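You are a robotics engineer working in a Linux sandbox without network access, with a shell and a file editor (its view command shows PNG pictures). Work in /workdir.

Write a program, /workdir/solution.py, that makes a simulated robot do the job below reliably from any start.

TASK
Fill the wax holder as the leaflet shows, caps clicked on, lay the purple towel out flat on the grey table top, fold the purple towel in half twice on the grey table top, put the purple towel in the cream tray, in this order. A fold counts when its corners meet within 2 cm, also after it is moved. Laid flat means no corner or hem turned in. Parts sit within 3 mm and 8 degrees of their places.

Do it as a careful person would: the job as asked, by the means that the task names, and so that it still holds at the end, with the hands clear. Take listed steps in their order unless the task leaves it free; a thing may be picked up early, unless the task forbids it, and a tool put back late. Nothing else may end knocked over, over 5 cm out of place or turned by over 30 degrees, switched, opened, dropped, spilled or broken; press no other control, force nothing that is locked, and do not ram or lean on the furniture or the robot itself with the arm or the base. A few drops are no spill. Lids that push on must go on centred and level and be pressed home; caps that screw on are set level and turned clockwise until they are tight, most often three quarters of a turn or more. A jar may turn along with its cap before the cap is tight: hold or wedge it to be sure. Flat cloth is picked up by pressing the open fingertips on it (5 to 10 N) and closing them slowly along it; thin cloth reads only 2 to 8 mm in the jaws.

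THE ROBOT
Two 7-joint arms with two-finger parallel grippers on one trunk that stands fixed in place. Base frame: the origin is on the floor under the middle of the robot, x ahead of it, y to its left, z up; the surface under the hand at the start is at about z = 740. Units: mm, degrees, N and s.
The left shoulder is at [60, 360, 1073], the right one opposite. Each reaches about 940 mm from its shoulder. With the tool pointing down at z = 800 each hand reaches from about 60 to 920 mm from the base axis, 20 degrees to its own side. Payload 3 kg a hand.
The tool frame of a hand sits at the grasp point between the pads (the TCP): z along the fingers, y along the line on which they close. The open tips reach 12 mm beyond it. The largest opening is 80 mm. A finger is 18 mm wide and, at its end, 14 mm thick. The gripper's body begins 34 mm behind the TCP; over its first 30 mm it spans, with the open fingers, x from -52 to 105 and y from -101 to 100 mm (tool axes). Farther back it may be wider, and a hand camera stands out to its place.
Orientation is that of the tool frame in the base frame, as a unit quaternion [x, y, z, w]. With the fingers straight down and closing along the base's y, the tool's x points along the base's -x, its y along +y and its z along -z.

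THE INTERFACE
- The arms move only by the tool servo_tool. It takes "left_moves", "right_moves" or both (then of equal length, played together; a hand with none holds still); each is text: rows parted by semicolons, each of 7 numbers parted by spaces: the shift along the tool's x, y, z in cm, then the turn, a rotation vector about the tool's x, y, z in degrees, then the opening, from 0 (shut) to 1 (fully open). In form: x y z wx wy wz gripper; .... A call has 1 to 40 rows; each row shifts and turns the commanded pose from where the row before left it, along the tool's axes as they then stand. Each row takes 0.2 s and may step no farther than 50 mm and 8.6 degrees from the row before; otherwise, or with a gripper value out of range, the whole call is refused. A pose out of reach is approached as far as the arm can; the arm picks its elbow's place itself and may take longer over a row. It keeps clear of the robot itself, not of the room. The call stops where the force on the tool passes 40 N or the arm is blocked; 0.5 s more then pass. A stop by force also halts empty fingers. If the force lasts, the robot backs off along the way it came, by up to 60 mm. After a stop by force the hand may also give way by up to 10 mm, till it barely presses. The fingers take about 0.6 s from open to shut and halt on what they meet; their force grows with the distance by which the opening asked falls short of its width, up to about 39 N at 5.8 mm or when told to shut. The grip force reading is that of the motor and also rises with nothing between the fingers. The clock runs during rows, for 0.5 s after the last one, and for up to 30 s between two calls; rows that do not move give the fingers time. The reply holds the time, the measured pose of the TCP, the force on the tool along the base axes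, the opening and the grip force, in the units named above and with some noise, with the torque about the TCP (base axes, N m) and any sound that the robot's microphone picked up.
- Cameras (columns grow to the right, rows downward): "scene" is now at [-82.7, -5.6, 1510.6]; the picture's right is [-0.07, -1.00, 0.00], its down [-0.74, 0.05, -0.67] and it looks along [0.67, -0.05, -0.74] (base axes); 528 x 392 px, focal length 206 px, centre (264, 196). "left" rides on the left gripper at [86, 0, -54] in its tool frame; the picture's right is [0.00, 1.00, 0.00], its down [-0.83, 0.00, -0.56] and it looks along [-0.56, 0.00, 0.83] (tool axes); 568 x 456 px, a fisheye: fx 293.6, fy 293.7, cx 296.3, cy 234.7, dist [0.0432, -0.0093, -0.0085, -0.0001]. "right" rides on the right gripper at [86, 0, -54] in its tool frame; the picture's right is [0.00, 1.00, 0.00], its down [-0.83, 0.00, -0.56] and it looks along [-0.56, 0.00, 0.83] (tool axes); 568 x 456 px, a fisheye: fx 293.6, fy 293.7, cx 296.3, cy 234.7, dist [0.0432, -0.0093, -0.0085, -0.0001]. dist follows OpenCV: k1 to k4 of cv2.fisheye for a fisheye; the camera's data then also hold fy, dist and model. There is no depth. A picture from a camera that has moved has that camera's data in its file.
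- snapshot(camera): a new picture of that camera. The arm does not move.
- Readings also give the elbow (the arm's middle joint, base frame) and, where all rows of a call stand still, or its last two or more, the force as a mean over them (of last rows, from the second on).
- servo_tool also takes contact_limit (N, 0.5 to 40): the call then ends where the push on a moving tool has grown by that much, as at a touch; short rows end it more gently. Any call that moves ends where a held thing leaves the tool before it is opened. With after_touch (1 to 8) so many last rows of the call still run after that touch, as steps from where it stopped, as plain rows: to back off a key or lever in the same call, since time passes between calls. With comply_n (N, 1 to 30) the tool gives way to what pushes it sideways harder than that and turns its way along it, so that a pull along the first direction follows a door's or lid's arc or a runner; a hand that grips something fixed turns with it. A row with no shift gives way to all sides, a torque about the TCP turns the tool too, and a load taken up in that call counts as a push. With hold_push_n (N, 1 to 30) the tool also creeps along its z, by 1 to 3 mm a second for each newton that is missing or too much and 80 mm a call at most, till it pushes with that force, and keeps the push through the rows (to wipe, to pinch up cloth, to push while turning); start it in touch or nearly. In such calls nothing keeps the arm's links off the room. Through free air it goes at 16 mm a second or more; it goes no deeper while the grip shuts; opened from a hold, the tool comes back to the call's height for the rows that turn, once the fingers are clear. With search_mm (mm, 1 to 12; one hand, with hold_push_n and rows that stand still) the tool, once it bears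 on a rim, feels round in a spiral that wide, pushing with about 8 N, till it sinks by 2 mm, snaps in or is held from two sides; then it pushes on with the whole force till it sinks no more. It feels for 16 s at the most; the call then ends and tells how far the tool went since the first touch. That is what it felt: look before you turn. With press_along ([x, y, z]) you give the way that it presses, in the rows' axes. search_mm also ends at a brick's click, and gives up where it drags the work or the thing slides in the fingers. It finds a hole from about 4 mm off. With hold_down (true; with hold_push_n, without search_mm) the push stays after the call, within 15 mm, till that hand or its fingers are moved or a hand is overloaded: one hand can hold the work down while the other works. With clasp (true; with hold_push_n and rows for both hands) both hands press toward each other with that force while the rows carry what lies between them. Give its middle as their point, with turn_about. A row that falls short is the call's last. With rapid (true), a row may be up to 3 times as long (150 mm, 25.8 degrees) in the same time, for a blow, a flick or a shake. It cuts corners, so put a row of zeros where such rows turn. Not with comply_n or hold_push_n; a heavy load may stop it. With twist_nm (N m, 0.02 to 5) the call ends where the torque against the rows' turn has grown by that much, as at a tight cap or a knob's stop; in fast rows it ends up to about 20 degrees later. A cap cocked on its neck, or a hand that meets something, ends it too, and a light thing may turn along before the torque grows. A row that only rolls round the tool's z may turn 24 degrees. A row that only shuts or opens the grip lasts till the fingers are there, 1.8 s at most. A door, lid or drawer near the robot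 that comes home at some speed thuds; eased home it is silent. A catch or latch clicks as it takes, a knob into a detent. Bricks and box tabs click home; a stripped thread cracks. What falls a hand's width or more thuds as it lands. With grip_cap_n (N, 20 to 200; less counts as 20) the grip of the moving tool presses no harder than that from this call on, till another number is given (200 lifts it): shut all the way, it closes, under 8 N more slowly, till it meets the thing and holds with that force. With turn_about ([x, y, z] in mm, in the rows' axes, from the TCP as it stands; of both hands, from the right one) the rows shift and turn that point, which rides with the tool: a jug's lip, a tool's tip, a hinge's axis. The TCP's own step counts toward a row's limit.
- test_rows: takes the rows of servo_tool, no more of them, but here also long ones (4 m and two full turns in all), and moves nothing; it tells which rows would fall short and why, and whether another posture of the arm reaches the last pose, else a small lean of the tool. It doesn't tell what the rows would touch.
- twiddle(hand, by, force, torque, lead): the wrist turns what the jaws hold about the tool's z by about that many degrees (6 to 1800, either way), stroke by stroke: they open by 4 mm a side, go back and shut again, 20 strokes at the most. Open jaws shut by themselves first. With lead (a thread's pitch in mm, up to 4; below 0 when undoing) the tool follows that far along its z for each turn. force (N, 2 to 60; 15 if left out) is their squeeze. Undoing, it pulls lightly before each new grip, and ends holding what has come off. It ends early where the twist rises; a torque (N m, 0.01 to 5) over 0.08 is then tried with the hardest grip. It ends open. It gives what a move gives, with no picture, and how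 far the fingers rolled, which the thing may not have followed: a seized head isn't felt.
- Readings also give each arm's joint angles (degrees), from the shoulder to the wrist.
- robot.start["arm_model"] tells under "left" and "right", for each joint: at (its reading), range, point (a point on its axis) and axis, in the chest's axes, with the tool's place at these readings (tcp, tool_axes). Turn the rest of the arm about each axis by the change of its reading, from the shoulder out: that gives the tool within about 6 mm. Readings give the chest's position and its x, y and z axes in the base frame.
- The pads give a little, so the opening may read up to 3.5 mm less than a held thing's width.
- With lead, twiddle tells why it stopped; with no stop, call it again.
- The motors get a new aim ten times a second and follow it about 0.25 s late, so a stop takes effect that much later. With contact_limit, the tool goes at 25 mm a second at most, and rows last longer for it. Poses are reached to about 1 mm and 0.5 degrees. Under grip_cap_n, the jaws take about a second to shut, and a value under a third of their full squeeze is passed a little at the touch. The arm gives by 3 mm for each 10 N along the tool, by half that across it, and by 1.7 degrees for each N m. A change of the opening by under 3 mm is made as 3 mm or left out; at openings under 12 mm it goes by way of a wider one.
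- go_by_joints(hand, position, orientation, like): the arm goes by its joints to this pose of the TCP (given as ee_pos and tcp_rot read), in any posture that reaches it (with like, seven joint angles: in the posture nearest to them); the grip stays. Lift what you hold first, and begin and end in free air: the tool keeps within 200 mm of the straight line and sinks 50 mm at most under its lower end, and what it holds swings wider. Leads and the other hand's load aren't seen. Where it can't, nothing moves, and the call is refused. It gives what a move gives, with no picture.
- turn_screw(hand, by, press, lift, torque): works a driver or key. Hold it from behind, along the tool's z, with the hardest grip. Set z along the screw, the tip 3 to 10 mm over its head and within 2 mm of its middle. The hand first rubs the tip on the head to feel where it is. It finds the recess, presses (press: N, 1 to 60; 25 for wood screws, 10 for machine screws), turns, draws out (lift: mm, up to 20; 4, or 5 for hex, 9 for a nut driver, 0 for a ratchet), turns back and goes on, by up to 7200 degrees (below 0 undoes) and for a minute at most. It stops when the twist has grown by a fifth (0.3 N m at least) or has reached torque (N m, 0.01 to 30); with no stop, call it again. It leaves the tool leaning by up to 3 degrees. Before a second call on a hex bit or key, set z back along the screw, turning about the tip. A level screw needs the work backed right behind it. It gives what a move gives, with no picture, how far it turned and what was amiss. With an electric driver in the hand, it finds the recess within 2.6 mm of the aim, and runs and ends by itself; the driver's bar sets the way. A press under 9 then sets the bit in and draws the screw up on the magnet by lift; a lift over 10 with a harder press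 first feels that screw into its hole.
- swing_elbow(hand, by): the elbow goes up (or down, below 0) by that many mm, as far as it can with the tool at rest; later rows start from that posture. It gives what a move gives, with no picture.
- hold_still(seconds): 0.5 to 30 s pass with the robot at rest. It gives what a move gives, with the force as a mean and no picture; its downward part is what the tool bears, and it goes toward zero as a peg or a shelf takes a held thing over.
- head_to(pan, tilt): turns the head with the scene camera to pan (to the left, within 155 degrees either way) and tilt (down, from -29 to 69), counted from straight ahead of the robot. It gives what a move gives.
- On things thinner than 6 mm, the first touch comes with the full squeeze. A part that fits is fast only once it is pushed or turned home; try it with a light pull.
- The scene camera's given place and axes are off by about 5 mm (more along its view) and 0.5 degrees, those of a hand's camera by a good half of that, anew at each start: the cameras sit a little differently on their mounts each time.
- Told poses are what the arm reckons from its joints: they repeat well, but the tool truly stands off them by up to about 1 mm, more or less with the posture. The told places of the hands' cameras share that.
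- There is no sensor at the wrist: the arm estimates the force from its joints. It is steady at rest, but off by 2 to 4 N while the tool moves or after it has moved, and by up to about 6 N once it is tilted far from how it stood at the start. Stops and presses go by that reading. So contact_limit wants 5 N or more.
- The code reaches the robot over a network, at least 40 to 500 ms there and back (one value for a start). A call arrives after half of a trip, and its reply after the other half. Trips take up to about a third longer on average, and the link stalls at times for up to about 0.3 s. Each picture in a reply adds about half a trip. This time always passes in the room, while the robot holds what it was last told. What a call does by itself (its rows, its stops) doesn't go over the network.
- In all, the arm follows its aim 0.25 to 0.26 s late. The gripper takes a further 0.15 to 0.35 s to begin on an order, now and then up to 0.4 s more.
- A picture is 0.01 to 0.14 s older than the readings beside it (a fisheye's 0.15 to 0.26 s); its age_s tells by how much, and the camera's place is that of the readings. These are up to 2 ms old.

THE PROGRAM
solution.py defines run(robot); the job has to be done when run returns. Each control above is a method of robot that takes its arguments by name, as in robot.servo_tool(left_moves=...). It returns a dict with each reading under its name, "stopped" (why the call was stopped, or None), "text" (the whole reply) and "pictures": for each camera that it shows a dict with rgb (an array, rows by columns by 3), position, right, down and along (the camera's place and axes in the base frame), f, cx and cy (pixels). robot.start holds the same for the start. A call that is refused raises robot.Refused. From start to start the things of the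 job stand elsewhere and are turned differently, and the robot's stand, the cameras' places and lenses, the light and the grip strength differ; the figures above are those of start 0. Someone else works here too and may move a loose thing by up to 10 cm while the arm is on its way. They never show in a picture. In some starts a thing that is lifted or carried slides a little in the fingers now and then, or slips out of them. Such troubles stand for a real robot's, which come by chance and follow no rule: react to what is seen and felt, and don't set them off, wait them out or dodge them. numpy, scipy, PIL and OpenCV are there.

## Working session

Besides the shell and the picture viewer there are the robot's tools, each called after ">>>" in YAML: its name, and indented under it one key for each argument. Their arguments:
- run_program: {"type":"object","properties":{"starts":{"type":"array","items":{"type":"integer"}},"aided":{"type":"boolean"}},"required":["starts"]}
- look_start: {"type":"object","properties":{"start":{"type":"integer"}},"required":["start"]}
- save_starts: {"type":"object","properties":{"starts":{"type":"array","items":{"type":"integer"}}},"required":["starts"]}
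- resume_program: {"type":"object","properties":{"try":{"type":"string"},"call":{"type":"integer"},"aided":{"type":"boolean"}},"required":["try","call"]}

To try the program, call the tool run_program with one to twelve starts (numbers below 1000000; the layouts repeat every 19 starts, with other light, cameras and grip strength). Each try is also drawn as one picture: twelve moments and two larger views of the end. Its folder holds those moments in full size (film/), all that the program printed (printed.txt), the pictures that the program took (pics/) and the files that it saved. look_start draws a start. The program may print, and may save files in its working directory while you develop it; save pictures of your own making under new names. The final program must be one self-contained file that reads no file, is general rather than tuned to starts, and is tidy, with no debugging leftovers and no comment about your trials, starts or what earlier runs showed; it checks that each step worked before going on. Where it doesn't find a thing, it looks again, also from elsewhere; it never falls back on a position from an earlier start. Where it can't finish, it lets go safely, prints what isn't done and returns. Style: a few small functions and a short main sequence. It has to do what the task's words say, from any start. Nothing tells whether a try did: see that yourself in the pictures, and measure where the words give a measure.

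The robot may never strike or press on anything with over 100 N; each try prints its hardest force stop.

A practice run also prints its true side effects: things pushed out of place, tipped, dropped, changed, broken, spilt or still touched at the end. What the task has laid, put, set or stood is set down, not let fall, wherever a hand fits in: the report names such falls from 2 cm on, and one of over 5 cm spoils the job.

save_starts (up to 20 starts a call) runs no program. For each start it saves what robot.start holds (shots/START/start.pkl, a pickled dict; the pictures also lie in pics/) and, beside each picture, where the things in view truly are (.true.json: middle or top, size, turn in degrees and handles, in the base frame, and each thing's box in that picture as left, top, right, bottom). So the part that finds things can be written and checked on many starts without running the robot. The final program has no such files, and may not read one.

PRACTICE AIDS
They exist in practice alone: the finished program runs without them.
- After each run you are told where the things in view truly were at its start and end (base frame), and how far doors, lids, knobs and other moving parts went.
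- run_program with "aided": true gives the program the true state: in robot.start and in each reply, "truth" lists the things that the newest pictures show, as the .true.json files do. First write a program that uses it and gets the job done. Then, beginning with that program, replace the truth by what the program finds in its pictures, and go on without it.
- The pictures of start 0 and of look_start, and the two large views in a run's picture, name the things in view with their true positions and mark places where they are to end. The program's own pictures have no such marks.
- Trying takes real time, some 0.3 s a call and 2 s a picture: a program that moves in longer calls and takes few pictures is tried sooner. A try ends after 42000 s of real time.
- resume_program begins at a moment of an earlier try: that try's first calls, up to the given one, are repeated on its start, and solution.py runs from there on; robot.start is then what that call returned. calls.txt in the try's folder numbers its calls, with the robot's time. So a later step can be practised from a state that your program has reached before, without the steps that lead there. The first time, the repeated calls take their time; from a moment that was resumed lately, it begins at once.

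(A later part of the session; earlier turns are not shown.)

```bash
cd /workdir && ls && wc -l src/*.py dev/*.py && cat runs/042_start147/log.txt | tail -60 && ls runs/042_start147 runs/042_start147/film
```

```text
dev
pics
runs
shots
solution.py
src
start0
   216 src/a_core.py
   119 src/b_things.py
   254 src/c_vision.py
   125 src/d_plan.py
   405 src/e_holder.py
    64 src/f_sight.py
   190 src/f_towel.py
   104 dev/base.py
   112 dev/cl.py
    19 dev/data.py
    17 dev/e1.py
    34 dev/e10.py
    43 dev/e11.py
    45 dev/e12.py
     6 dev/e13.py
     3 dev/e14.py
    16 dev/e15.py
    41 dev/e16.py
   100 dev/e17.py
    21 dev/e18.py
    26 dev/e2.py
    17 dev/e3.py
    29 dev/e4.py
    30 dev/e5.py
    28 dev/e6.py
    24 dev/e7.py
    17 dev/e8.py
    29 dev/e9.py
    19 dev/geo.py
    33 dev/hook.py
    12 dev/layouts.py
    19 dev/m1.py
    13 dev/m2.py
    13 dev/m3.py
    16 dev/m4.py
    22 dev/m5.py
    15 dev/main1.py
     3 dev/main2.py
    31 dev/p1.py
    13 dev/p2.py
    32 dev/run1.py
    16 dev/sheet.py
    18 dev/truthy.py
    22 dev/tw.py
    18 dev/v1.py
    27 dev/v2.py
    13 dev/v3.py
    26 dev/x1.py
  2515 total
1 servo_tool {} | l n14 [624.8,130.0,999.8] F[1.1,0.4,-0.2] w79.4/0.0 j[16,17,9,106,-13,62,-58] | r n14 [624.0,-90.3,999.2] F[0.2,-1.6,0.3] w80.0/0.0 j[21,20,8,102,-13,64,-56] t377.4 []
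2 hold_still {'seconds': 0.5} t378.6 []
3 snapshot {'camera': 'left'} tNone 
   # look d001
4 hold_still {'seconds': 0.5} t380.1 []
5 snapshot {'camera': 'right'} tNone 
   # look d002
6 servo_tool {} | l n3 [677.4,89.6,999.8] F[0.9,0.4,-0.8] w79.4/0.0 j[7,31,23,88,-22,70,-53] | r n3 [677.3,-130.1,1000.3] F[-1.2,1.0,0.0] w80.0/0.0 j[18,25,6,94,-12,65,-61] t382.2 []
7 hold_still {'seconds': 0.5} t383.4 []
8 snapshot {'camera': 'left'} tNone 
   # look d003
9 hold_still {'seconds': 0.5} t385.0 []
10 snapshot {'camera': 'right'} tNone 
   # look d004
   # OVER d004 seen [[558,-3],[658,-115],[771,-72],[791,66]] sides [150,121,140,243] area 0.239 own [[611,-94,743],[719,-42,744],[796,65,756],[555,-4,745]] open 0.26
   # lies_flat 0.0s False
   # choose_corners 0.4s [('left', '15', '[795,62]', '27'), ('right', '12', '[557,-4]', '162')]
11 servo_tool {} | r n17 [478.2,-519.0,1060.5] F[1.1,0.3,-0.1] w80.0/0.0 j[-4,-17,-16,138,-6,59,-16] t390.1 []
12 go_by_joints {'hand': 'right', 'position': [478.2, -519.0, 1060.5], 'like': [0, 0, 0, 130, 0, 55, 0], 'orientation': [0.0, 0.9999950000374997, 0.0009999950000374998, -0.002999985000112499]} t391.0 []
13 test_rows {} tNone ['every row is in reach']
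14 servo_tool {} | l n9 [771.3,50.1,841.3] F[1.2,0.4,-0.8] w59.5/0.1 j[10,61,24,60,-24,62,-75] t393.7 []
15 hold_still {'seconds': 0.5} t395.0 []
16 snapshot {'camera': 'left'} tNone 
   # look d005
17 servo_tool {} | l n2 [768.0,49.0,784.8] F[1.1,0.8,-0.1] w59.5/0.0 j[11,67,23,58,-24,59,-77] t396.7 []
18 servo_tool {'contact_limit': 10} | l n6 [768.9,48.5,757.7] F[-0.6,1.3,5.7] w59.8/0.6 j[11,70,22,56,-25,58,-77] t398.6 []
19 servo_tool {'hold_push_n': 7} | l n4 [768.9,48.5,757.4] F[-0.4,1.2,6.5] w59.8/0.2 j[12,71,22,56,-24,58,-77] t400.1 []
20 servo_tool {'hold_push_n': 7} | l n1 [769.6,47.6,756.8] F[1.5,0.4,7.0] w8.6/15.1 j[12,71,22,55,-24,58,-77] t403.0 []
21 servo_tool {} | l n2 [767.4,50.0,772.4] F[0.9,1.1,-1.5] w8.2/13.5 j[11,68,22,58,-24,58,-76] t404.1 []
   # pinch 16.2s 
22 servo_tool {} | l n6 [732.6,94.1,805.0] F[1.0,-0.7,-0.6] w8.2/13.0 j[-16,59,40,91,-7,34,-82] t406.0 []
23 test_rows {} tNone ['every row is in reach']
24 servo_tool {} | r n19 [585.2,-13.2,841.4] F[0.4,-0.6,0.7] w60.0/0.0 j[26,32,8,109,-6,39,10] t410.9 []
25 hold_still {'seconds': 0.5} t412.1 []
26 snapshot {'camera': 'right'} tNone 
   # look d006
27 servo_tool {} | r n2 [590.5,4.2,785.3] F[0.0,0.4,-0.6] w60.0/0.0 j[29,41,5,104,-6,36,18] t413.8 []
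28 servo_tool {'contact_limit': 10} | r n7 [592.1,3.7,768.9] F[0.9,-1.2,3.0] w60.0/0.0 j[30,43,5,104,-7,33,18] t415.9 ["stopped in row 7 (right hand): the force on the tool changed by as much as was asked; the commanded pose now lies on the row's line, as far along as the tool got"]
29 servo_tool {'hold_push_n': 7} | r n4 [593.0,3.3,766.9] F[2.1,0.4,7.7] w60.0/0.7 j[30,43,5,104,-7,33,18] t417.4 []
30 servo_tool {'hold_push_n': 7} | r n1 [590.8,2.9,763.8] F[1.2,1.5,0.0] w0.0/24.5 j[29,43,5,104,-7,33,18] t418.9 []
31 servo_tool {} | r n1 [590.9,4.2,777.6] F[-0.1,-0.8,-1.6] w0.0/24.3 j[29,42,5,104,-6,34,18] t419.8 []
   # pinch RAISED Surprise('the towel slipped out')
runs/042_start147:
calls.txt
d001.pkl
d002.pkl
d003.pkl
d004.pkl
d005.pkl
d006.pkl
film
film.png
log.txt
pics
printed.txt
solution.py

runs/042_start147/film:
00_372s.png
01_372s.png
02_394s.png
03_394s.png
04_394s.png
05_394s.png
06_416s.png
07_416s.png
08_416s.png
09_416s.png
10_420s.png
11_420s.png
```

```bash
cd /workdir && cat src/a_core.py src/b_things.py
```

```text
"""Fill the wax holder, then lay the towel flat, fold it twice and put it in the tray.

Lengths are in mm and angles in degrees, in the robot's base frame.
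"""
from collections import namedtuple
from functools import lru_cache
from itertools import product

import cv2
import numpy as np
from scipy import ndimage
from scipy.spatial import cKDTree
from scipy.spatial.transform import Rotation

TABLE = 740.0
TABLE_SIZE = np.array([730.0, 1380.0])
ABOVE_PARTS = 884.0
HIGH = 1060.0  # the fingers clear all that stands on the table
UP = np.array([0.0, 0.0, 1.0])
DOWN = Rotation.from_quat([0, 1, 0, 0])
SIDE = {"left": 1, "right": -1}
OTHER = {"left": "right", "right": "left"}
SHOULDER = {hand: np.array([60.0, 360.0 * side, 1073.0]) for hand, side in SIDE.items()}
PLAIN_POSTURE = [0, 0, 0, 130, 0, 55, 0]


class Failed(Exception):
    """A step that could not be done."""


class Surprise(Exception):
    """Something is not as it was last seen; a fresh look may put it right."""


# ---------------------------------------------------------------- geometry

def about(axis, angle):
    return Rotation.from_euler(axis, angle, degrees=True)


def facing(yaw=0.0, tilt=0.0, roll=0.0):
    """Fingers down and turned by yaw; tilt swings them away from the camera, roll to the tool's y."""
    return about("z", yaw) * DOWN * about("y", -tilt) * about("x", -roll)


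def unit(v):
    return np.asarray(v, float) / (np.linalg.norm(v) + 1e-12)


def at(xy, z):
    return np.array([xy[0], xy[1], z], float)


def heading(v):
    return np.degrees(np.arctan2(v[1], v[0]))


def wrap(angle, period=360.0):
    return (angle + period / 2) % period - period / 2


class Pose(namedtuple("Pose", "pos rot")):
    """A frame: where its origin is and how it is turned."""

    def __mul__(self, other):
        return Pose(self.apply(other.pos), self.rot * other.rot)

    def apply(self, points):
        return self.pos + np.asarray(points, float) @ self.rot.as_matrix().T

    def inv(self):
        return Pose(-self.rot.inv().apply(self.pos), self.rot.inv())

    def raised(self, by):
        return Pose(self.pos + by * UP, self.rot)

    def tilt(self):
        return np.degrees(np.arccos(np.clip(self.rot.apply(UP)[2], -1, 1)))


def standing(x, y, yaw=0.0, z=TABLE):
    return Pose(np.array([x, y, z], float), about("z", yaw))


def nudge(change):
    """The frame for a shift in mm and a turn in degrees."""
    return Pose(np.array(change[:3], float), Rotation.from_rotvec(change[3:], degrees=True))


def lean_and_yaw(hand, pos, rot):
    """Split an orientation into a lean and the yaw that lies within the wrist's range."""
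    axis = rot.apply(UP)
    lean = np.cross(-UP, axis)
    lean *= np.arctan2(np.linalg.norm(lean), -axis[2]) / (np.linalg.norm(lean) + 1e-12)
    yaw = heading((Rotation.from_rotvec(-lean) * rot).apply([-1, 0, 0]))
    middle = heading(pos - SHOULDER[hand]) - 45 * SIDE[hand]
    return lean, middle + wrap(yaw - middle)


# ---------------------------------------------------------------- arms

Way = namedtuple("Way", "pos rot opening", defaults=(None, None, None))


def path(hand, start, ways, step, turn, least_rows=1):
    """Poses, one for each row, that lead from the start through the ways."""
    poses = [start]
    for way in ways:
        last = poses[-1]
        way = Way(*(old if new is None else new for old, new in zip(last, way)))
        lean, yaw = lean_and_yaw(hand, last.pos, last.rot)
        to_lean, to_yaw = lean_and_yaw(hand, way.pos, way.rot)
        angle = abs(to_yaw - yaw) + np.degrees(np.linalg.norm(to_lean - lean))
        rows = int(np.ceil(max(np.linalg.norm(way.pos - last.pos) / step, angle / turn, least_rows)))
        for s in np.arange(1, rows + 1) / rows:
            rot = Rotation.from_rotvec(lean + s * (to_lean - lean)) * facing(yaw + s * (to_yaw - yaw))
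            poses.append(Way(last.pos + s * (way.pos - last.pos), rot, way.opening))
    return poses[1:]


class Rig:
    """The robot, with its latest readings and the corrections for its hand cameras."""

    def __init__(self, robot):
        self.robot = robot
        self.now = robot.start
        self.opening = {hand: self.width(hand) for hand in SIDE}
        self.mount = {hand: np.zeros(6) for hand in SIDE}

    def pos(self, hand):
        return np.array(self.now[hand + "_ee_pos"], float)

    def rot(self, hand):
        return Rotation.from_quat(self.now[hand + "_tcp_rot"])

    def width(self, hand):
        return self.now[hand + "_grip_width"]

    def force(self, hand):
        return np.array(self.now[hand + "_contact_force"], float)

    def tool(self, hand):
        return Pose(self.pos(hand), self.rot(hand))

    def heard(self, sound):
        return any(line.startswith("heard") and sound in line for line in self.now["text"].splitlines())

    def wait(self, seconds):
        self.now = self.robot.hold_still(seconds=seconds)

    def look(self, hand):
        self.wait(0.5)
        picture = self.robot.snapshot(camera=hand)["pictures"][hand]
        return View(picture, self.tool(hand), self.width(hand), self.mount[hand])

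    def paths(self, ways, step, turn):
        """For each hand the poses that lead through its ways; the hands arrive at each way together."""
        poses = {hand: [Way(*self.tool(hand), self.opening[hand])] for hand in ways}
        for stops in zip(*ways.values()):
            rows = max(len(path(hand, poses[hand][-1], [stop], step, turn)) for hand, stop in zip(ways, stops))
            for hand, stop in zip(ways, stops):
                poses[hand] += path(hand, poses[hand][-1], [stop], step, turn, rows)
        return {hand: poses[hand][1:] for hand in ways}

    def rows(self, hand, poses):
        pos, rot, rows = self.pos(hand), self.rot(hand), []
        for pose in poses:
            shift = rot.inv().apply(pose.pos - pos) / 10
            turn = (rot.inv() * pose.rot).as_rotvec(degrees=True)
            rows.append(" ".join("%.4f" % v for v in (*shift, *turn, np.clip(pose.opening / 80, 0, 1))))
            pos, rot = pose.pos, pose.rot
        return "; ".join(rows)

    def move(self, ways, step=40, turn=8, **limits):
        """Play the ways of one or both hands; tell whether all of them were reached."""
        goals = self.paths(ways, step, turn)
        for first in range(0, max(map(len, goals.values())), 40):
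            part = {hand: poses[first:first + 40] for hand, poses in goals.items()}
            self.now = self.robot.servo_tool(
                **{hand + "_moves": self.rows(hand, part[hand]) for hand in part}, **limits)
            self.opening.update({hand: part[hand][-1].opening for hand in part})
            if self.now["stopped"] or not all(self.near(hand, part[hand][-1]) for hand in part):
                return False
        return True

    def near(self, hand, pose):
        off = (self.rot(hand).inv() * pose.rot).magnitude()
        return np.linalg.norm(self.pos(hand) - pose.pos) < 8 and np.degrees(off) < 4

    def stay(self, hands, opening=None, rows=1, **limits):
        """Rows that stand still, to work the jaws or to press."""
        for hand in hands:
            self.opening[hand] = self.opening[hand] if opening is None else opening
        self.now = self.robot.servo_tool(**{
            hand + "_moves": "; ".join(["0 0 0 0 0 0 %.4f" % min(self.opening[hand] / 80, 1)] * rows)
            for hand in hands}, **limits)
        return not self.now["stopped"]

    def can(self, hand, ways):
        """Whether the arm could follow the ways from its present posture."""
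        rows = self.rows(hand, self.paths({hand: ways}, 400, 90)[hand])
        try:
            return "fall short" not in self.robot.test_rows(**{hand + "_moves": rows})["text"]
        except self.robot.Refused:
            return False

    def wound(self, hand):
        """Whether the elbow has wandered far from its plain posture."""
        return abs(self.now[hand + "_joint angles"][2]) > 30

    def unwind(self, hand):
        try:
            self.now = self.robot.go_by_joints(hand=hand, position=self.pos(hand).tolist(), like=PLAIN_POSTURE,
                                               orientation=self.rot(hand).as_quat().tolist())
        except self.robot.Refused:
            pass


# ---------------------------------------------------------------- things

def box(length, width, x=0.0, y=0.0):
    return np.array([[1, 1], [-1, 1], [-1, -1], [1, -1]]) * [length / 2, width / 2] + [x, y]


def disc(diameter, x=0.0, y=0.0):
    angles = np.radians(np.arange(0, 360, 11.25))
    return np.c_[np.cos(angles), np.sin(angles)] * diameter / 2 + [x, y]


def between(start, end, spacing):
    count = int(np.ceil(np.linalg.norm(end - start) / spacing))
    return start + (np.arange(count)[:, None] + 0.5) / count * (end - start)


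class Solid:
    """A convex body of one colour, drawn between an outline at its foot and one at its top."""

    def __init__(self, colour, outline, foot, top, taper=(1, 1), lean=0):
        self.colour, self.outline, self.foot, self.top, self.taper = colour, outline, foot, top, taper
        count, middle = len(outline), outline.mean(0)
        low = np.c_[outline, [foot] * count]
        high = np.c_[middle + (outline - middle) * taper + [lean, 0], [top] * count]
        walls = np.cross(np.roll(low, -1, 0) - low, high - low)
        self.normals = np.r_[walls / np.linalg.norm(walls, axis=1)[:, None], [-UP, UP]]
        self.offsets = (self.normals * np.r_[low, low[:1], high[:1]]).sum(1)
        self.corners = np.r_[low, high]
        edges = [edge for i in range(count) for edge in (
            (low[i - 1], low[i], (i - 1) % count, count), (high[i - 1], high[i], (i - 1) % count, count + 1),
            (low[i], high[i], (i - 1) % count, i))]
        spacing = max(4, np.ptp(outline) / 50)
        marks = [(point, a, b) for start, end, a, b in edges for point in between(start, end, spacing)]
        self.marks = np.array([mark[0] for mark in marks])
        self.faces = np.array([mark[1:] for mark in marks])

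    def shifted(self, by):
        return Solid(self.colour, self.outline + by[:2], self.foot + by[2], self.top + by[2], self.taper)

    def depth(self, points):
        """How far the points lie inside."""
        return (self.offsets - points @ self.normals.T).min(-1)

    def blocks(self, eye, points):
        """Whether the body stands between the eye and each point."""
        rate = (points - eye) @ self.normals.T
        share = (self.offsets - 0.3 - self.normals @ eye) / np.where(abs(rate) < 1e-9, 1e-9, rate)
        return np.where(rate < 0, share, 0).max(1) < np.where(rate > 0, share, 1).min(1).clip(max=1)


class Kind:
    """A sort of thing: its solids, the heights to grip it at and the other ways it may lie."""

    def __init__(self, name, solids, grips=(), falls=()):
        self.name, self.solids, self.grips = name, solids, grips
        self.hollow, self.in_shade = name.endswith("cap"), self
        self.height = max(solid.top for solid in solids)
        self.round = len(solids[0].outline) > 4
        self.spins = range(0, 360, 15 if self.round else 180)
        self.skin = thinned(np.concatenate([np.r_[s.corners, s.marks, faces_of(s)] for s in solids]))
        self.middle = self.height / 2 * UP
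        self.rests = [standing(0, 0)] + [self.resting(rot) for rot in falls]

    def resting(self, rot):
        return Pose(at(-rot.apply(self.middle), TABLE - rot.apply(self.skin)[:, 2].min()), rot)


def faces_of(solid):
    """Points spread over the walls of a solid."""
    low, high = np.split(solid.corners, 2)
    rings = [low + s * (high - low) for s in np.linspace(0, 1, int((solid.top - solid.foot) / 14) + 2)]
    return np.concatenate([between(ring[i - 1], ring[i], 14) for ring in rings for i in range(len(ring))])


def thinned(points):
    return points[np.sort(np.unique(np.round(points / 7), axis=0, return_index=True)[1])]


def cartridge(colour):
    solids = [Solid(colour, box(43.4, 22.6), 0.3, 100), Solid("white", box(39.5, 18), 100, 114),
              Solid(colour, box(34, 11), 114, 120, (1, 0.6))]
    return Kind(colour + " cartridge", solids, (93, 99), (ON_FACE, ON_SIDE))


ON_FACE, ON_SIDE, UPSIDE_DOWN = about("x", 90), about("y", 90), about("x", 180)
HOLES = [box(46.4, 25.4, -36, 32), box(46.4, 25.4, 36, 32), disc(36.4, -36, -26), disc(46.4, 36, -26)]
HOLDER = Kind("holder", [Solid("wood", box(148, 124), 0, 34)] + [Solid("dark", hole, 33, 34) for hole in HOLES])
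YELLOW, PINK = cartridge("yellow"), cartridge("pink")
TALC = Kind("talc shaker", [Solid("blue", disc(44), 1.5, 70), Solid("white", disc(37.5), 70, 81)], (60, 66, 83), (ON_FACE,))
OIL = Kind("oil bottle", [Solid("green", disc(33.5), 1.5, 64), Solid(None, disc(33.5), 64, 80, (0.5, 0.5)),
                          Solid("green", disc(20), 80, 96)], (92,), (ON_FACE,))
TALC_CAP = Kind("talc cap", [Solid("blue", disc(44), 0, 16.5)], (14,), (ON_FACE,))
CAP = Kind("cartridge cap", [Solid("white", box(44, 23), 0, 26)], (16, 19), (ON_FACE, ON_SIDE))
CAP.in_shade = Kind("cartridge cap", [Solid("shaded", box(44, 23), 0, 26)])
TRAY = Kind("tray", [Solid("white", box(275, 235), 0, 28)])
LEAFLET = Kind("leaflet", [Solid("white", box(193, 420), 0, 265, (0.02, 1), 54)])

# The leaflet's steps: each part with its place in the holder's frame.
STEPS = [(YELLOW, (-36, 32, 6)), (PINK, (36, 32, 6)), (TALC, (36, -26, 6)), (OIL, (-36, -26, 6)),
         (TALC_CAP, (36, -26, 76)), (CAP, (-36, 32, 106)), (CAP, (36, 32, 106))]

# The hand as boxes (lowest corner, highest corner) in the tool frame: palm, back, camera, wrist.
BODY = np.array([[[-22, -102, -112], [22, 102, -34]], [[-52, -18, -86], [0, 18, -44]],
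                 [[0, -22, -100], [106, 22, -37]], [[-55, -90, -230], [55, 90, -104]]], float)


def fingers(opening):
    half = opening / 2
    one = np.array([[[-9, half, -6], [9, half + 14, 12]], [[-11, half + 4, -34], [11, half + 27, -6]]])
    return np.concatenate([one, np.sort(one * [1, -1, 1], axis=1)])


def block(low, high):
    return Solid(None, box(*(high - low)[:2], *(high + low)[:2] / 2), low[2], high[2])


HAND = Kind("hand", [block(low - 8, high + 8) for low, high in BODY])
```

```bash
cd /workdir && cat src/f_sight.py src/f_towel.py
```

```text
# ---------------------------------------------------------------- seeing the towel

TOWEL_LENGTH, TOWEL_WIDTH = 409.0, 296.0
Tip = namedtuple("Tip", "doubt index point outward")


def towel_outline(views, middle, height):
    """The towel's outline at a height above the table, counter-clockwise, a point for each millimetre."""
    grid = middle + 1.5 * np.stack(np.mgrid[-260:260, -260:260], -1)
    cloth = np.full(grid.shape[:2], 2.0)
    for view in views:
        pixels, seen = view.level_plane(grid, height)
        cloth = np.where(seen, np.minimum(cloth, sample(view.likeness("purple"), pixels)), cloth)
    points = largest_patch(ndimage.binary_closing((cloth > 0.5) & (cloth < 2), iterations=2), grid)
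    if len(points) < 100:
        raise Surprise("the towel is not in view")
    points = ndimage.gaussian_filter1d(points, 1.2, axis=0, mode="wrap")
    points = points[::int(np.sign(cv2.contourArea(points.astype(np.float32), oriented=True)))]
    run = np.r_[0, np.cumsum(np.linalg.norm(np.diff(points, axis=0), axis=1))]
    return np.stack([np.interp(np.arange(run[-1] + 1), run, column) for column in points.T], 1)


def tip_at(outline, index):
    """Judge a point of an outline as a corner of the towel: two straight hems that meet about square."""
    hems = [np.take(outline, index + way * np.arange(6, 40), 0, mode="wrap") - outline[index] for way in (1, -1)]
    doubt, runs = 0, []
    for hem in hems:
        run = unit(hem[17:].mean(0) - hem[:17].mean(0))
        aside = hem @ [run[1], -run[0]]
        doubt, runs = doubt + 6 * aside.std() + 2 * abs(aside.mean()), runs + [run]
    angle = (heading(runs[1]) - heading(runs[0])) % 360
    return Tip(doubt + abs(angle - 86) / 2, index, outline[index], -unit(runs[0] + runs[1]))


def tips_of(outline):
    """The places where an outline may show a corner of the towel."""
    tips = [tip_at(outline, index) for index in range(len(outline))]
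    doubts = np.array([tip.doubt for tip in tips])
    return [tips[i] for i in np.flatnonzero(doubts == ndimage.minimum_filter1d(doubts, 51, mode="wrap")) if doubts[i] < 50]


def corners_in(outline):
    """The corners of an outline that is about a rectangle: near left, near right, far right, far left."""
    turn = about("z", wrap(cv2.minAreaRect(outline.astype(np.float32))[2], 90)).as_matrix()[:2, :2]
    return outline[(outline @ turn @ np.array([[-1, -1, 1, 1], [1, -1, -1, 1]])).argmax(0)]


def sides_of(corners):
    """The lengths of the near, right, far and left sides."""
    return np.linalg.norm(np.roll(corners, -1, 0) - corners, axis=1)


def ahead_of(corners):
    return unit(corners[2:].sum(0) - corners[:2].sum(0))


def lies_flat(outline):
    """Whether an outline is that of the whole towel, long side ahead, with no corner or hem turned in."""
    corners = corners_in(outline)
    whole = cv2.contourArea(outline.astype(np.float32)) > 0.955 * TOWEL_LENGTH * TOWEL_WIDTH
    square = all(tip_at(outline, np.linalg.norm(outline - corner, axis=1).argmin()).doubt < 25 for corner in corners)
    return whole and square and np.allclose(sides_of(corners), [TOWEL_WIDTH, TOWEL_LENGTH] * 2, atol=13)


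# ---------------------------------------------------------------- handling the towel

ACROSS = np.array([0.0, 1.0, 0.0])
PINCH_LEVEL = TABLE + 15


def leaning(hand, pos, rot, axis=ACROSS):
    """A pose of the tool, leant about a level axis as little as lets the arm reach it with ease."""
    poses = [(abs(angle), Pose(pos, Rotation.from_rotvec(angle * axis, degrees=True) * rot)) for angle in range(-55, 56, 5)]
    return min(poses, key=lambda pose: 1.5 * pose[0] + strain(hand, pose[1]))[1]


def lane_of(bench):
    """The right and left bounds of the free stretch of table between the tray and the holder."""
    return bench.tray.apply(TRAY.skin)[:, 1].max(), bench.holder.apply(HOLDER.skin)[:, 1].min()


def leaflet_foot(bench, y):
    """How far ahead the towel can lie at a place in the lane."""
    ends = bench.leaflet.apply(LEAFLET.solids[0].corners[[2, 1]])
    return np.interp([y - TOWEL_WIDTH / 2, y + TOWEL_WIDTH / 2], ends[:, 1], ends[:, 0]).min()


def towel_place(bench):
    """Where the middle of the flat towel's near hem is to lie."""
    right, left = lane_of(bench)
    y = min(max(0, right + 200), left - 215)
    return np.array([min(max(bench.corner[0] + 12, 265), leaflet_foot(bench, y) - TOWEL_LENGTH - 3), y])


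def carry(bench, ways, **limits):
    """Move hands that hold the towel."""
    arrived = bench.rig.move(ways, **{"step": 18, **limits})
    if any(bench.rig.width(hand) < 1 for hand in ways):
        raise Surprise("the towel slipped out")
    return arrived


def overlook(bench, height=4):
    """Find the towel's outline with both hands above it."""
    rig = bench.rig
    for _ in range(3):
        middle, ways = bench.towel, {}
        for hand, side in SIDE.items():
            above = at([np.clip(middle[0], 400, 720), middle[1] + 110 * side], 1000)
            ways[hand] = [Way(at(rig.pos(hand), max(rig.pos(hand)[2], 950))),
                          Way(*leaning(hand, above, facing(-90 * side, -10)), 80)]
        rig.move(ways)
        outline = towel_outline([rig.look(hand) for hand in SIDE], middle, height)
        bench.towel = (outline.min(0) + outline.max(0)) / 2
        if np.linalg.norm(bench.towel - middle) < 60:
            break
    return outline


def step_aside(bench, hand):
    bench.hand = hand
    bench.park()


def pinch(bench, tools, opening, push):
    """Press the open fingertips on the cloth and shut them along it."""
    rig = bench.rig
    if not rig.move({hand: [Way(*tool.raised(70), opening), Way(*tool.raised(30))] for hand, tool in tools.items()}):
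        raise Surprise("the hands did not arrive")
    rig.move({hand: [Way(*tool)] for hand, tool in tools.items()}, step=5, contact_limit=10)
    rig.stay(list(tools), rows=4, hold_push_n=push)
    if not any(rig.stay(list(tools), 0, hold_push_n=push) for _ in range(3)):
        raise Surprise("the jaws don't shut on the towel")
    carry(bench, {hand: [Way(tool.pos + 22 * UP)] for hand, tool in tools.items()})


def spin(bench, middle, angle):
    """Press on the towel with an open hand, slide it to the middle of the lane and turn it there."""
    rig, hand = bench.rig, "right" if angle > 0 else "left"
    step_aside(bench, OTHER[hand])
    rot = facing(heading(middle - SHOULDER[hand][:2]))
    tool = leaning(hand, at(middle, PINCH_LEVEL + 7), rot, rot.apply(ACROSS))
    rig.move({hand: [Way(at(middle, 950), tool.rot, 80), Way(at(middle, 835))]})
    rig.move({hand: [Way(tool.pos)]}, step=5, contact_limit=6)
    rig.stay([hand], rows=4, hold_push_n=4)
    x, y = towel_place(bench)
    bench.towel = np.array([x + TOWEL_LENGTH / 2, max(y, lane_of(bench)[0] + 187)])
    end = at(bench.towel, rig.pos(hand)[2])
    rig.move({hand: [Way(end, rot), Way(end, about("z", np.clip(angle, -110, 110)) * rot)]}, step=12, turn=6, hold_push_n=4)
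    release(bench, [hand], 80)


def corner_pinches(bench, hand, tip):
    """Poses in which a hand can take a corner, closing across one of its hems; the easiest first."""
    space, options = bench.space(hand=hand), []
    for turn, tilt in product((-60, -45, -30, 30, 45, 60), range(-20, 41, 10)):
        tool = Pose(at(tip.point - 28 * tip.outward, PINCH_LEVEL), facing(heading(tip.outward) + 180 + turn, tilt))
        options.append((space.cost(tool.raised(4), 60) + abs(tilt) + 2 * abs(abs(turn) - 45), tool))
    return ranked(options)


def choose_corners(bench, outline, luck):
    """The likeliest two corners of one hem, the far one first; failing that, one corner to draw the towel out by."""
    tips, options = tips_of(outline), []
    doubts = [tip.doubt + luck() for tip in tips]
    costs = {hand: [doubt + min(corner_pinches(bench, hand, tip)[:1], default=[np.inf])[0] / 10
                    for tip, doubt in zip(tips, doubts)] for hand in SIDE}
    for hand in SIDE:
        options += [(cost + 55, [(hand, tip)]) for cost, tip in zip(costs[hand], tips)]
    for (one, left), (other, right) in product(*(zip(costs[hand], tips) for hand in SIDE)):
        hem, span = (right.index - left.index) % len(outline), left.point - right.point
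        if np.linalg.norm(span) > 150 and abs(wrap(heading(span) - 90)) < 115:
            pair = [("left", left), ("right", right)]
            options.append((one + other + abs(hem - 285) / 8, pair if span[0] > 0 else pair[::-1]))
    if not ranked(options):
        raise Failed("the towel can't be reached")
    return ranked(options)[0][1]


def take_corner(bench, hand, tip):
    rig = bench.rig
    for _, tool in corner_pinches(bench, hand, tip)[:12]:
        ways = [Way(at(rig.pos(hand), 915)), Way(at(tool.pos, 915), tool.rot, 60), Way(at(tool.pos, 840))]
        if rig.can(hand, ways + [Way(*tool)]):
            break
    if not rig.move({hand: ways}):
        raise Surprise("the hand did not arrive")
    tips = tips_of(towel_outline([rig.look(hand)], tip.point, 6))
    again = min(tips, key=lambda one: one.doubt + np.linalg.norm(one.point - tip.point) / 2, default=None)
    if again is None or np.linalg.norm(again.point - tip.point) > 40:
        raise Surprise("the towel's corner is not where it was")
    turn = about("z", np.clip(wrap(heading(again.outward) - heading(tip.outward)), -15, 15))
    pinch(bench, {hand: Pose(at(again.point - 28 * again.outward, PINCH_LEVEL), turn * tool.rot)}, 60, 7)


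def make_room(bench, hand, pivot):
    """Swing and lean a hand that holds a corner to its own side, about the corner that the other hand is to take."""
    tool = bench.rig.tool(hand)
    hem = at(tool.pos[:2] - pivot, 0)
    for lean, swing in product((30, 20, 10), (15, 0)):
        turn = about("z", np.clip(wrap(90 * SIDE[hand] - heading(hem)), -swing, swing))
        aside = Pose(at(pivot, 805) + 0.93 * turn.apply(hem), about("x", -lean * SIDE[hand]) * turn * tool.rot)
        if np.isfinite(bench.space(hand=hand).cost(aside, 20)):
            return carry(bench, {hand: [Way(*aside)]})


def abreast(hands, x, y, z, span):
    """Ways that hold the towel's corners side by side, their tips pointing outward and to the robot."""
    return {hand: Way(*leaning(hand, np.array([x, y + SIDE[hand] * span / 2, z]), facing(-45 * SIDE[hand])))
            for hand in hands}


def in_step(stops):
    """Each hand's ways, from a list of stops for the hands together."""
    return {hand: [stop[hand] for stop in stops] for hand in stops[0]}


def hang_and_lay(bench, hands):
    """Lift the held corners till the towel hangs, stretch the hem between them and lay the towel toward the robot."""
    rig, (x, y) = bench.rig, towel_place(bench)
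    hang, span = np.clip(x + 200, 500, 620), 220 * (len(hands) - 1)
    carry(bench, in_step([{hand: Way(at(rig.pos(hand), 900)) for hand in hands}, abreast(hands, hang, y, 1180, span)]))
    if span:
        carry(bench, in_step([abreast(hands, hang, y, 1180, 290)]), step=2, contact_limit=5)
        span = rig.pos("left")[1] - rig.pos("right")[1] - 4
    course = [(400, 1180), (385, 1125), (235, 960), (95, 820), (25, 765)]
    carry(bench, in_step([abreast(hands, x + ahead, y, z, span) for ahead, z in course]), step=15)
    release(bench, hands, 32)
    bench.towel = np.array([x + TOWEL_LENGTH / 2, y])


def release(bench, hands, opening, away=np.zeros(3)):
    rig = bench.rig
    rig.stay(hands, opening, rows=3)
    rig.move({hand: [Way(rig.pos(hand) + away + 80 * UP)] for hand in hands}, step=15)


def lay_flat(bench):
    """Lay the towel out, again if need be, till it is flat; return its outline."""
    dice = np.random.default_rng(0)
    for attempt in range(3):
        outline = overlook(bench)
        if lies_flat(outline):
            return outline
        corners = choose_corners(bench, outline, lambda: dice.normal(0, attempt))
        step_aside(bench, OTHER[corners[0][0]])
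        take_corner(bench, *corners[0])
        for hand, tip in corners[1:]:
            make_room(bench, OTHER[hand], tip.point)
            take_corner(bench, hand, tip)
        hang_and_lay(bench, [hand for hand, _ in corners])
    raise Failed("the towel does not lie flat")
```

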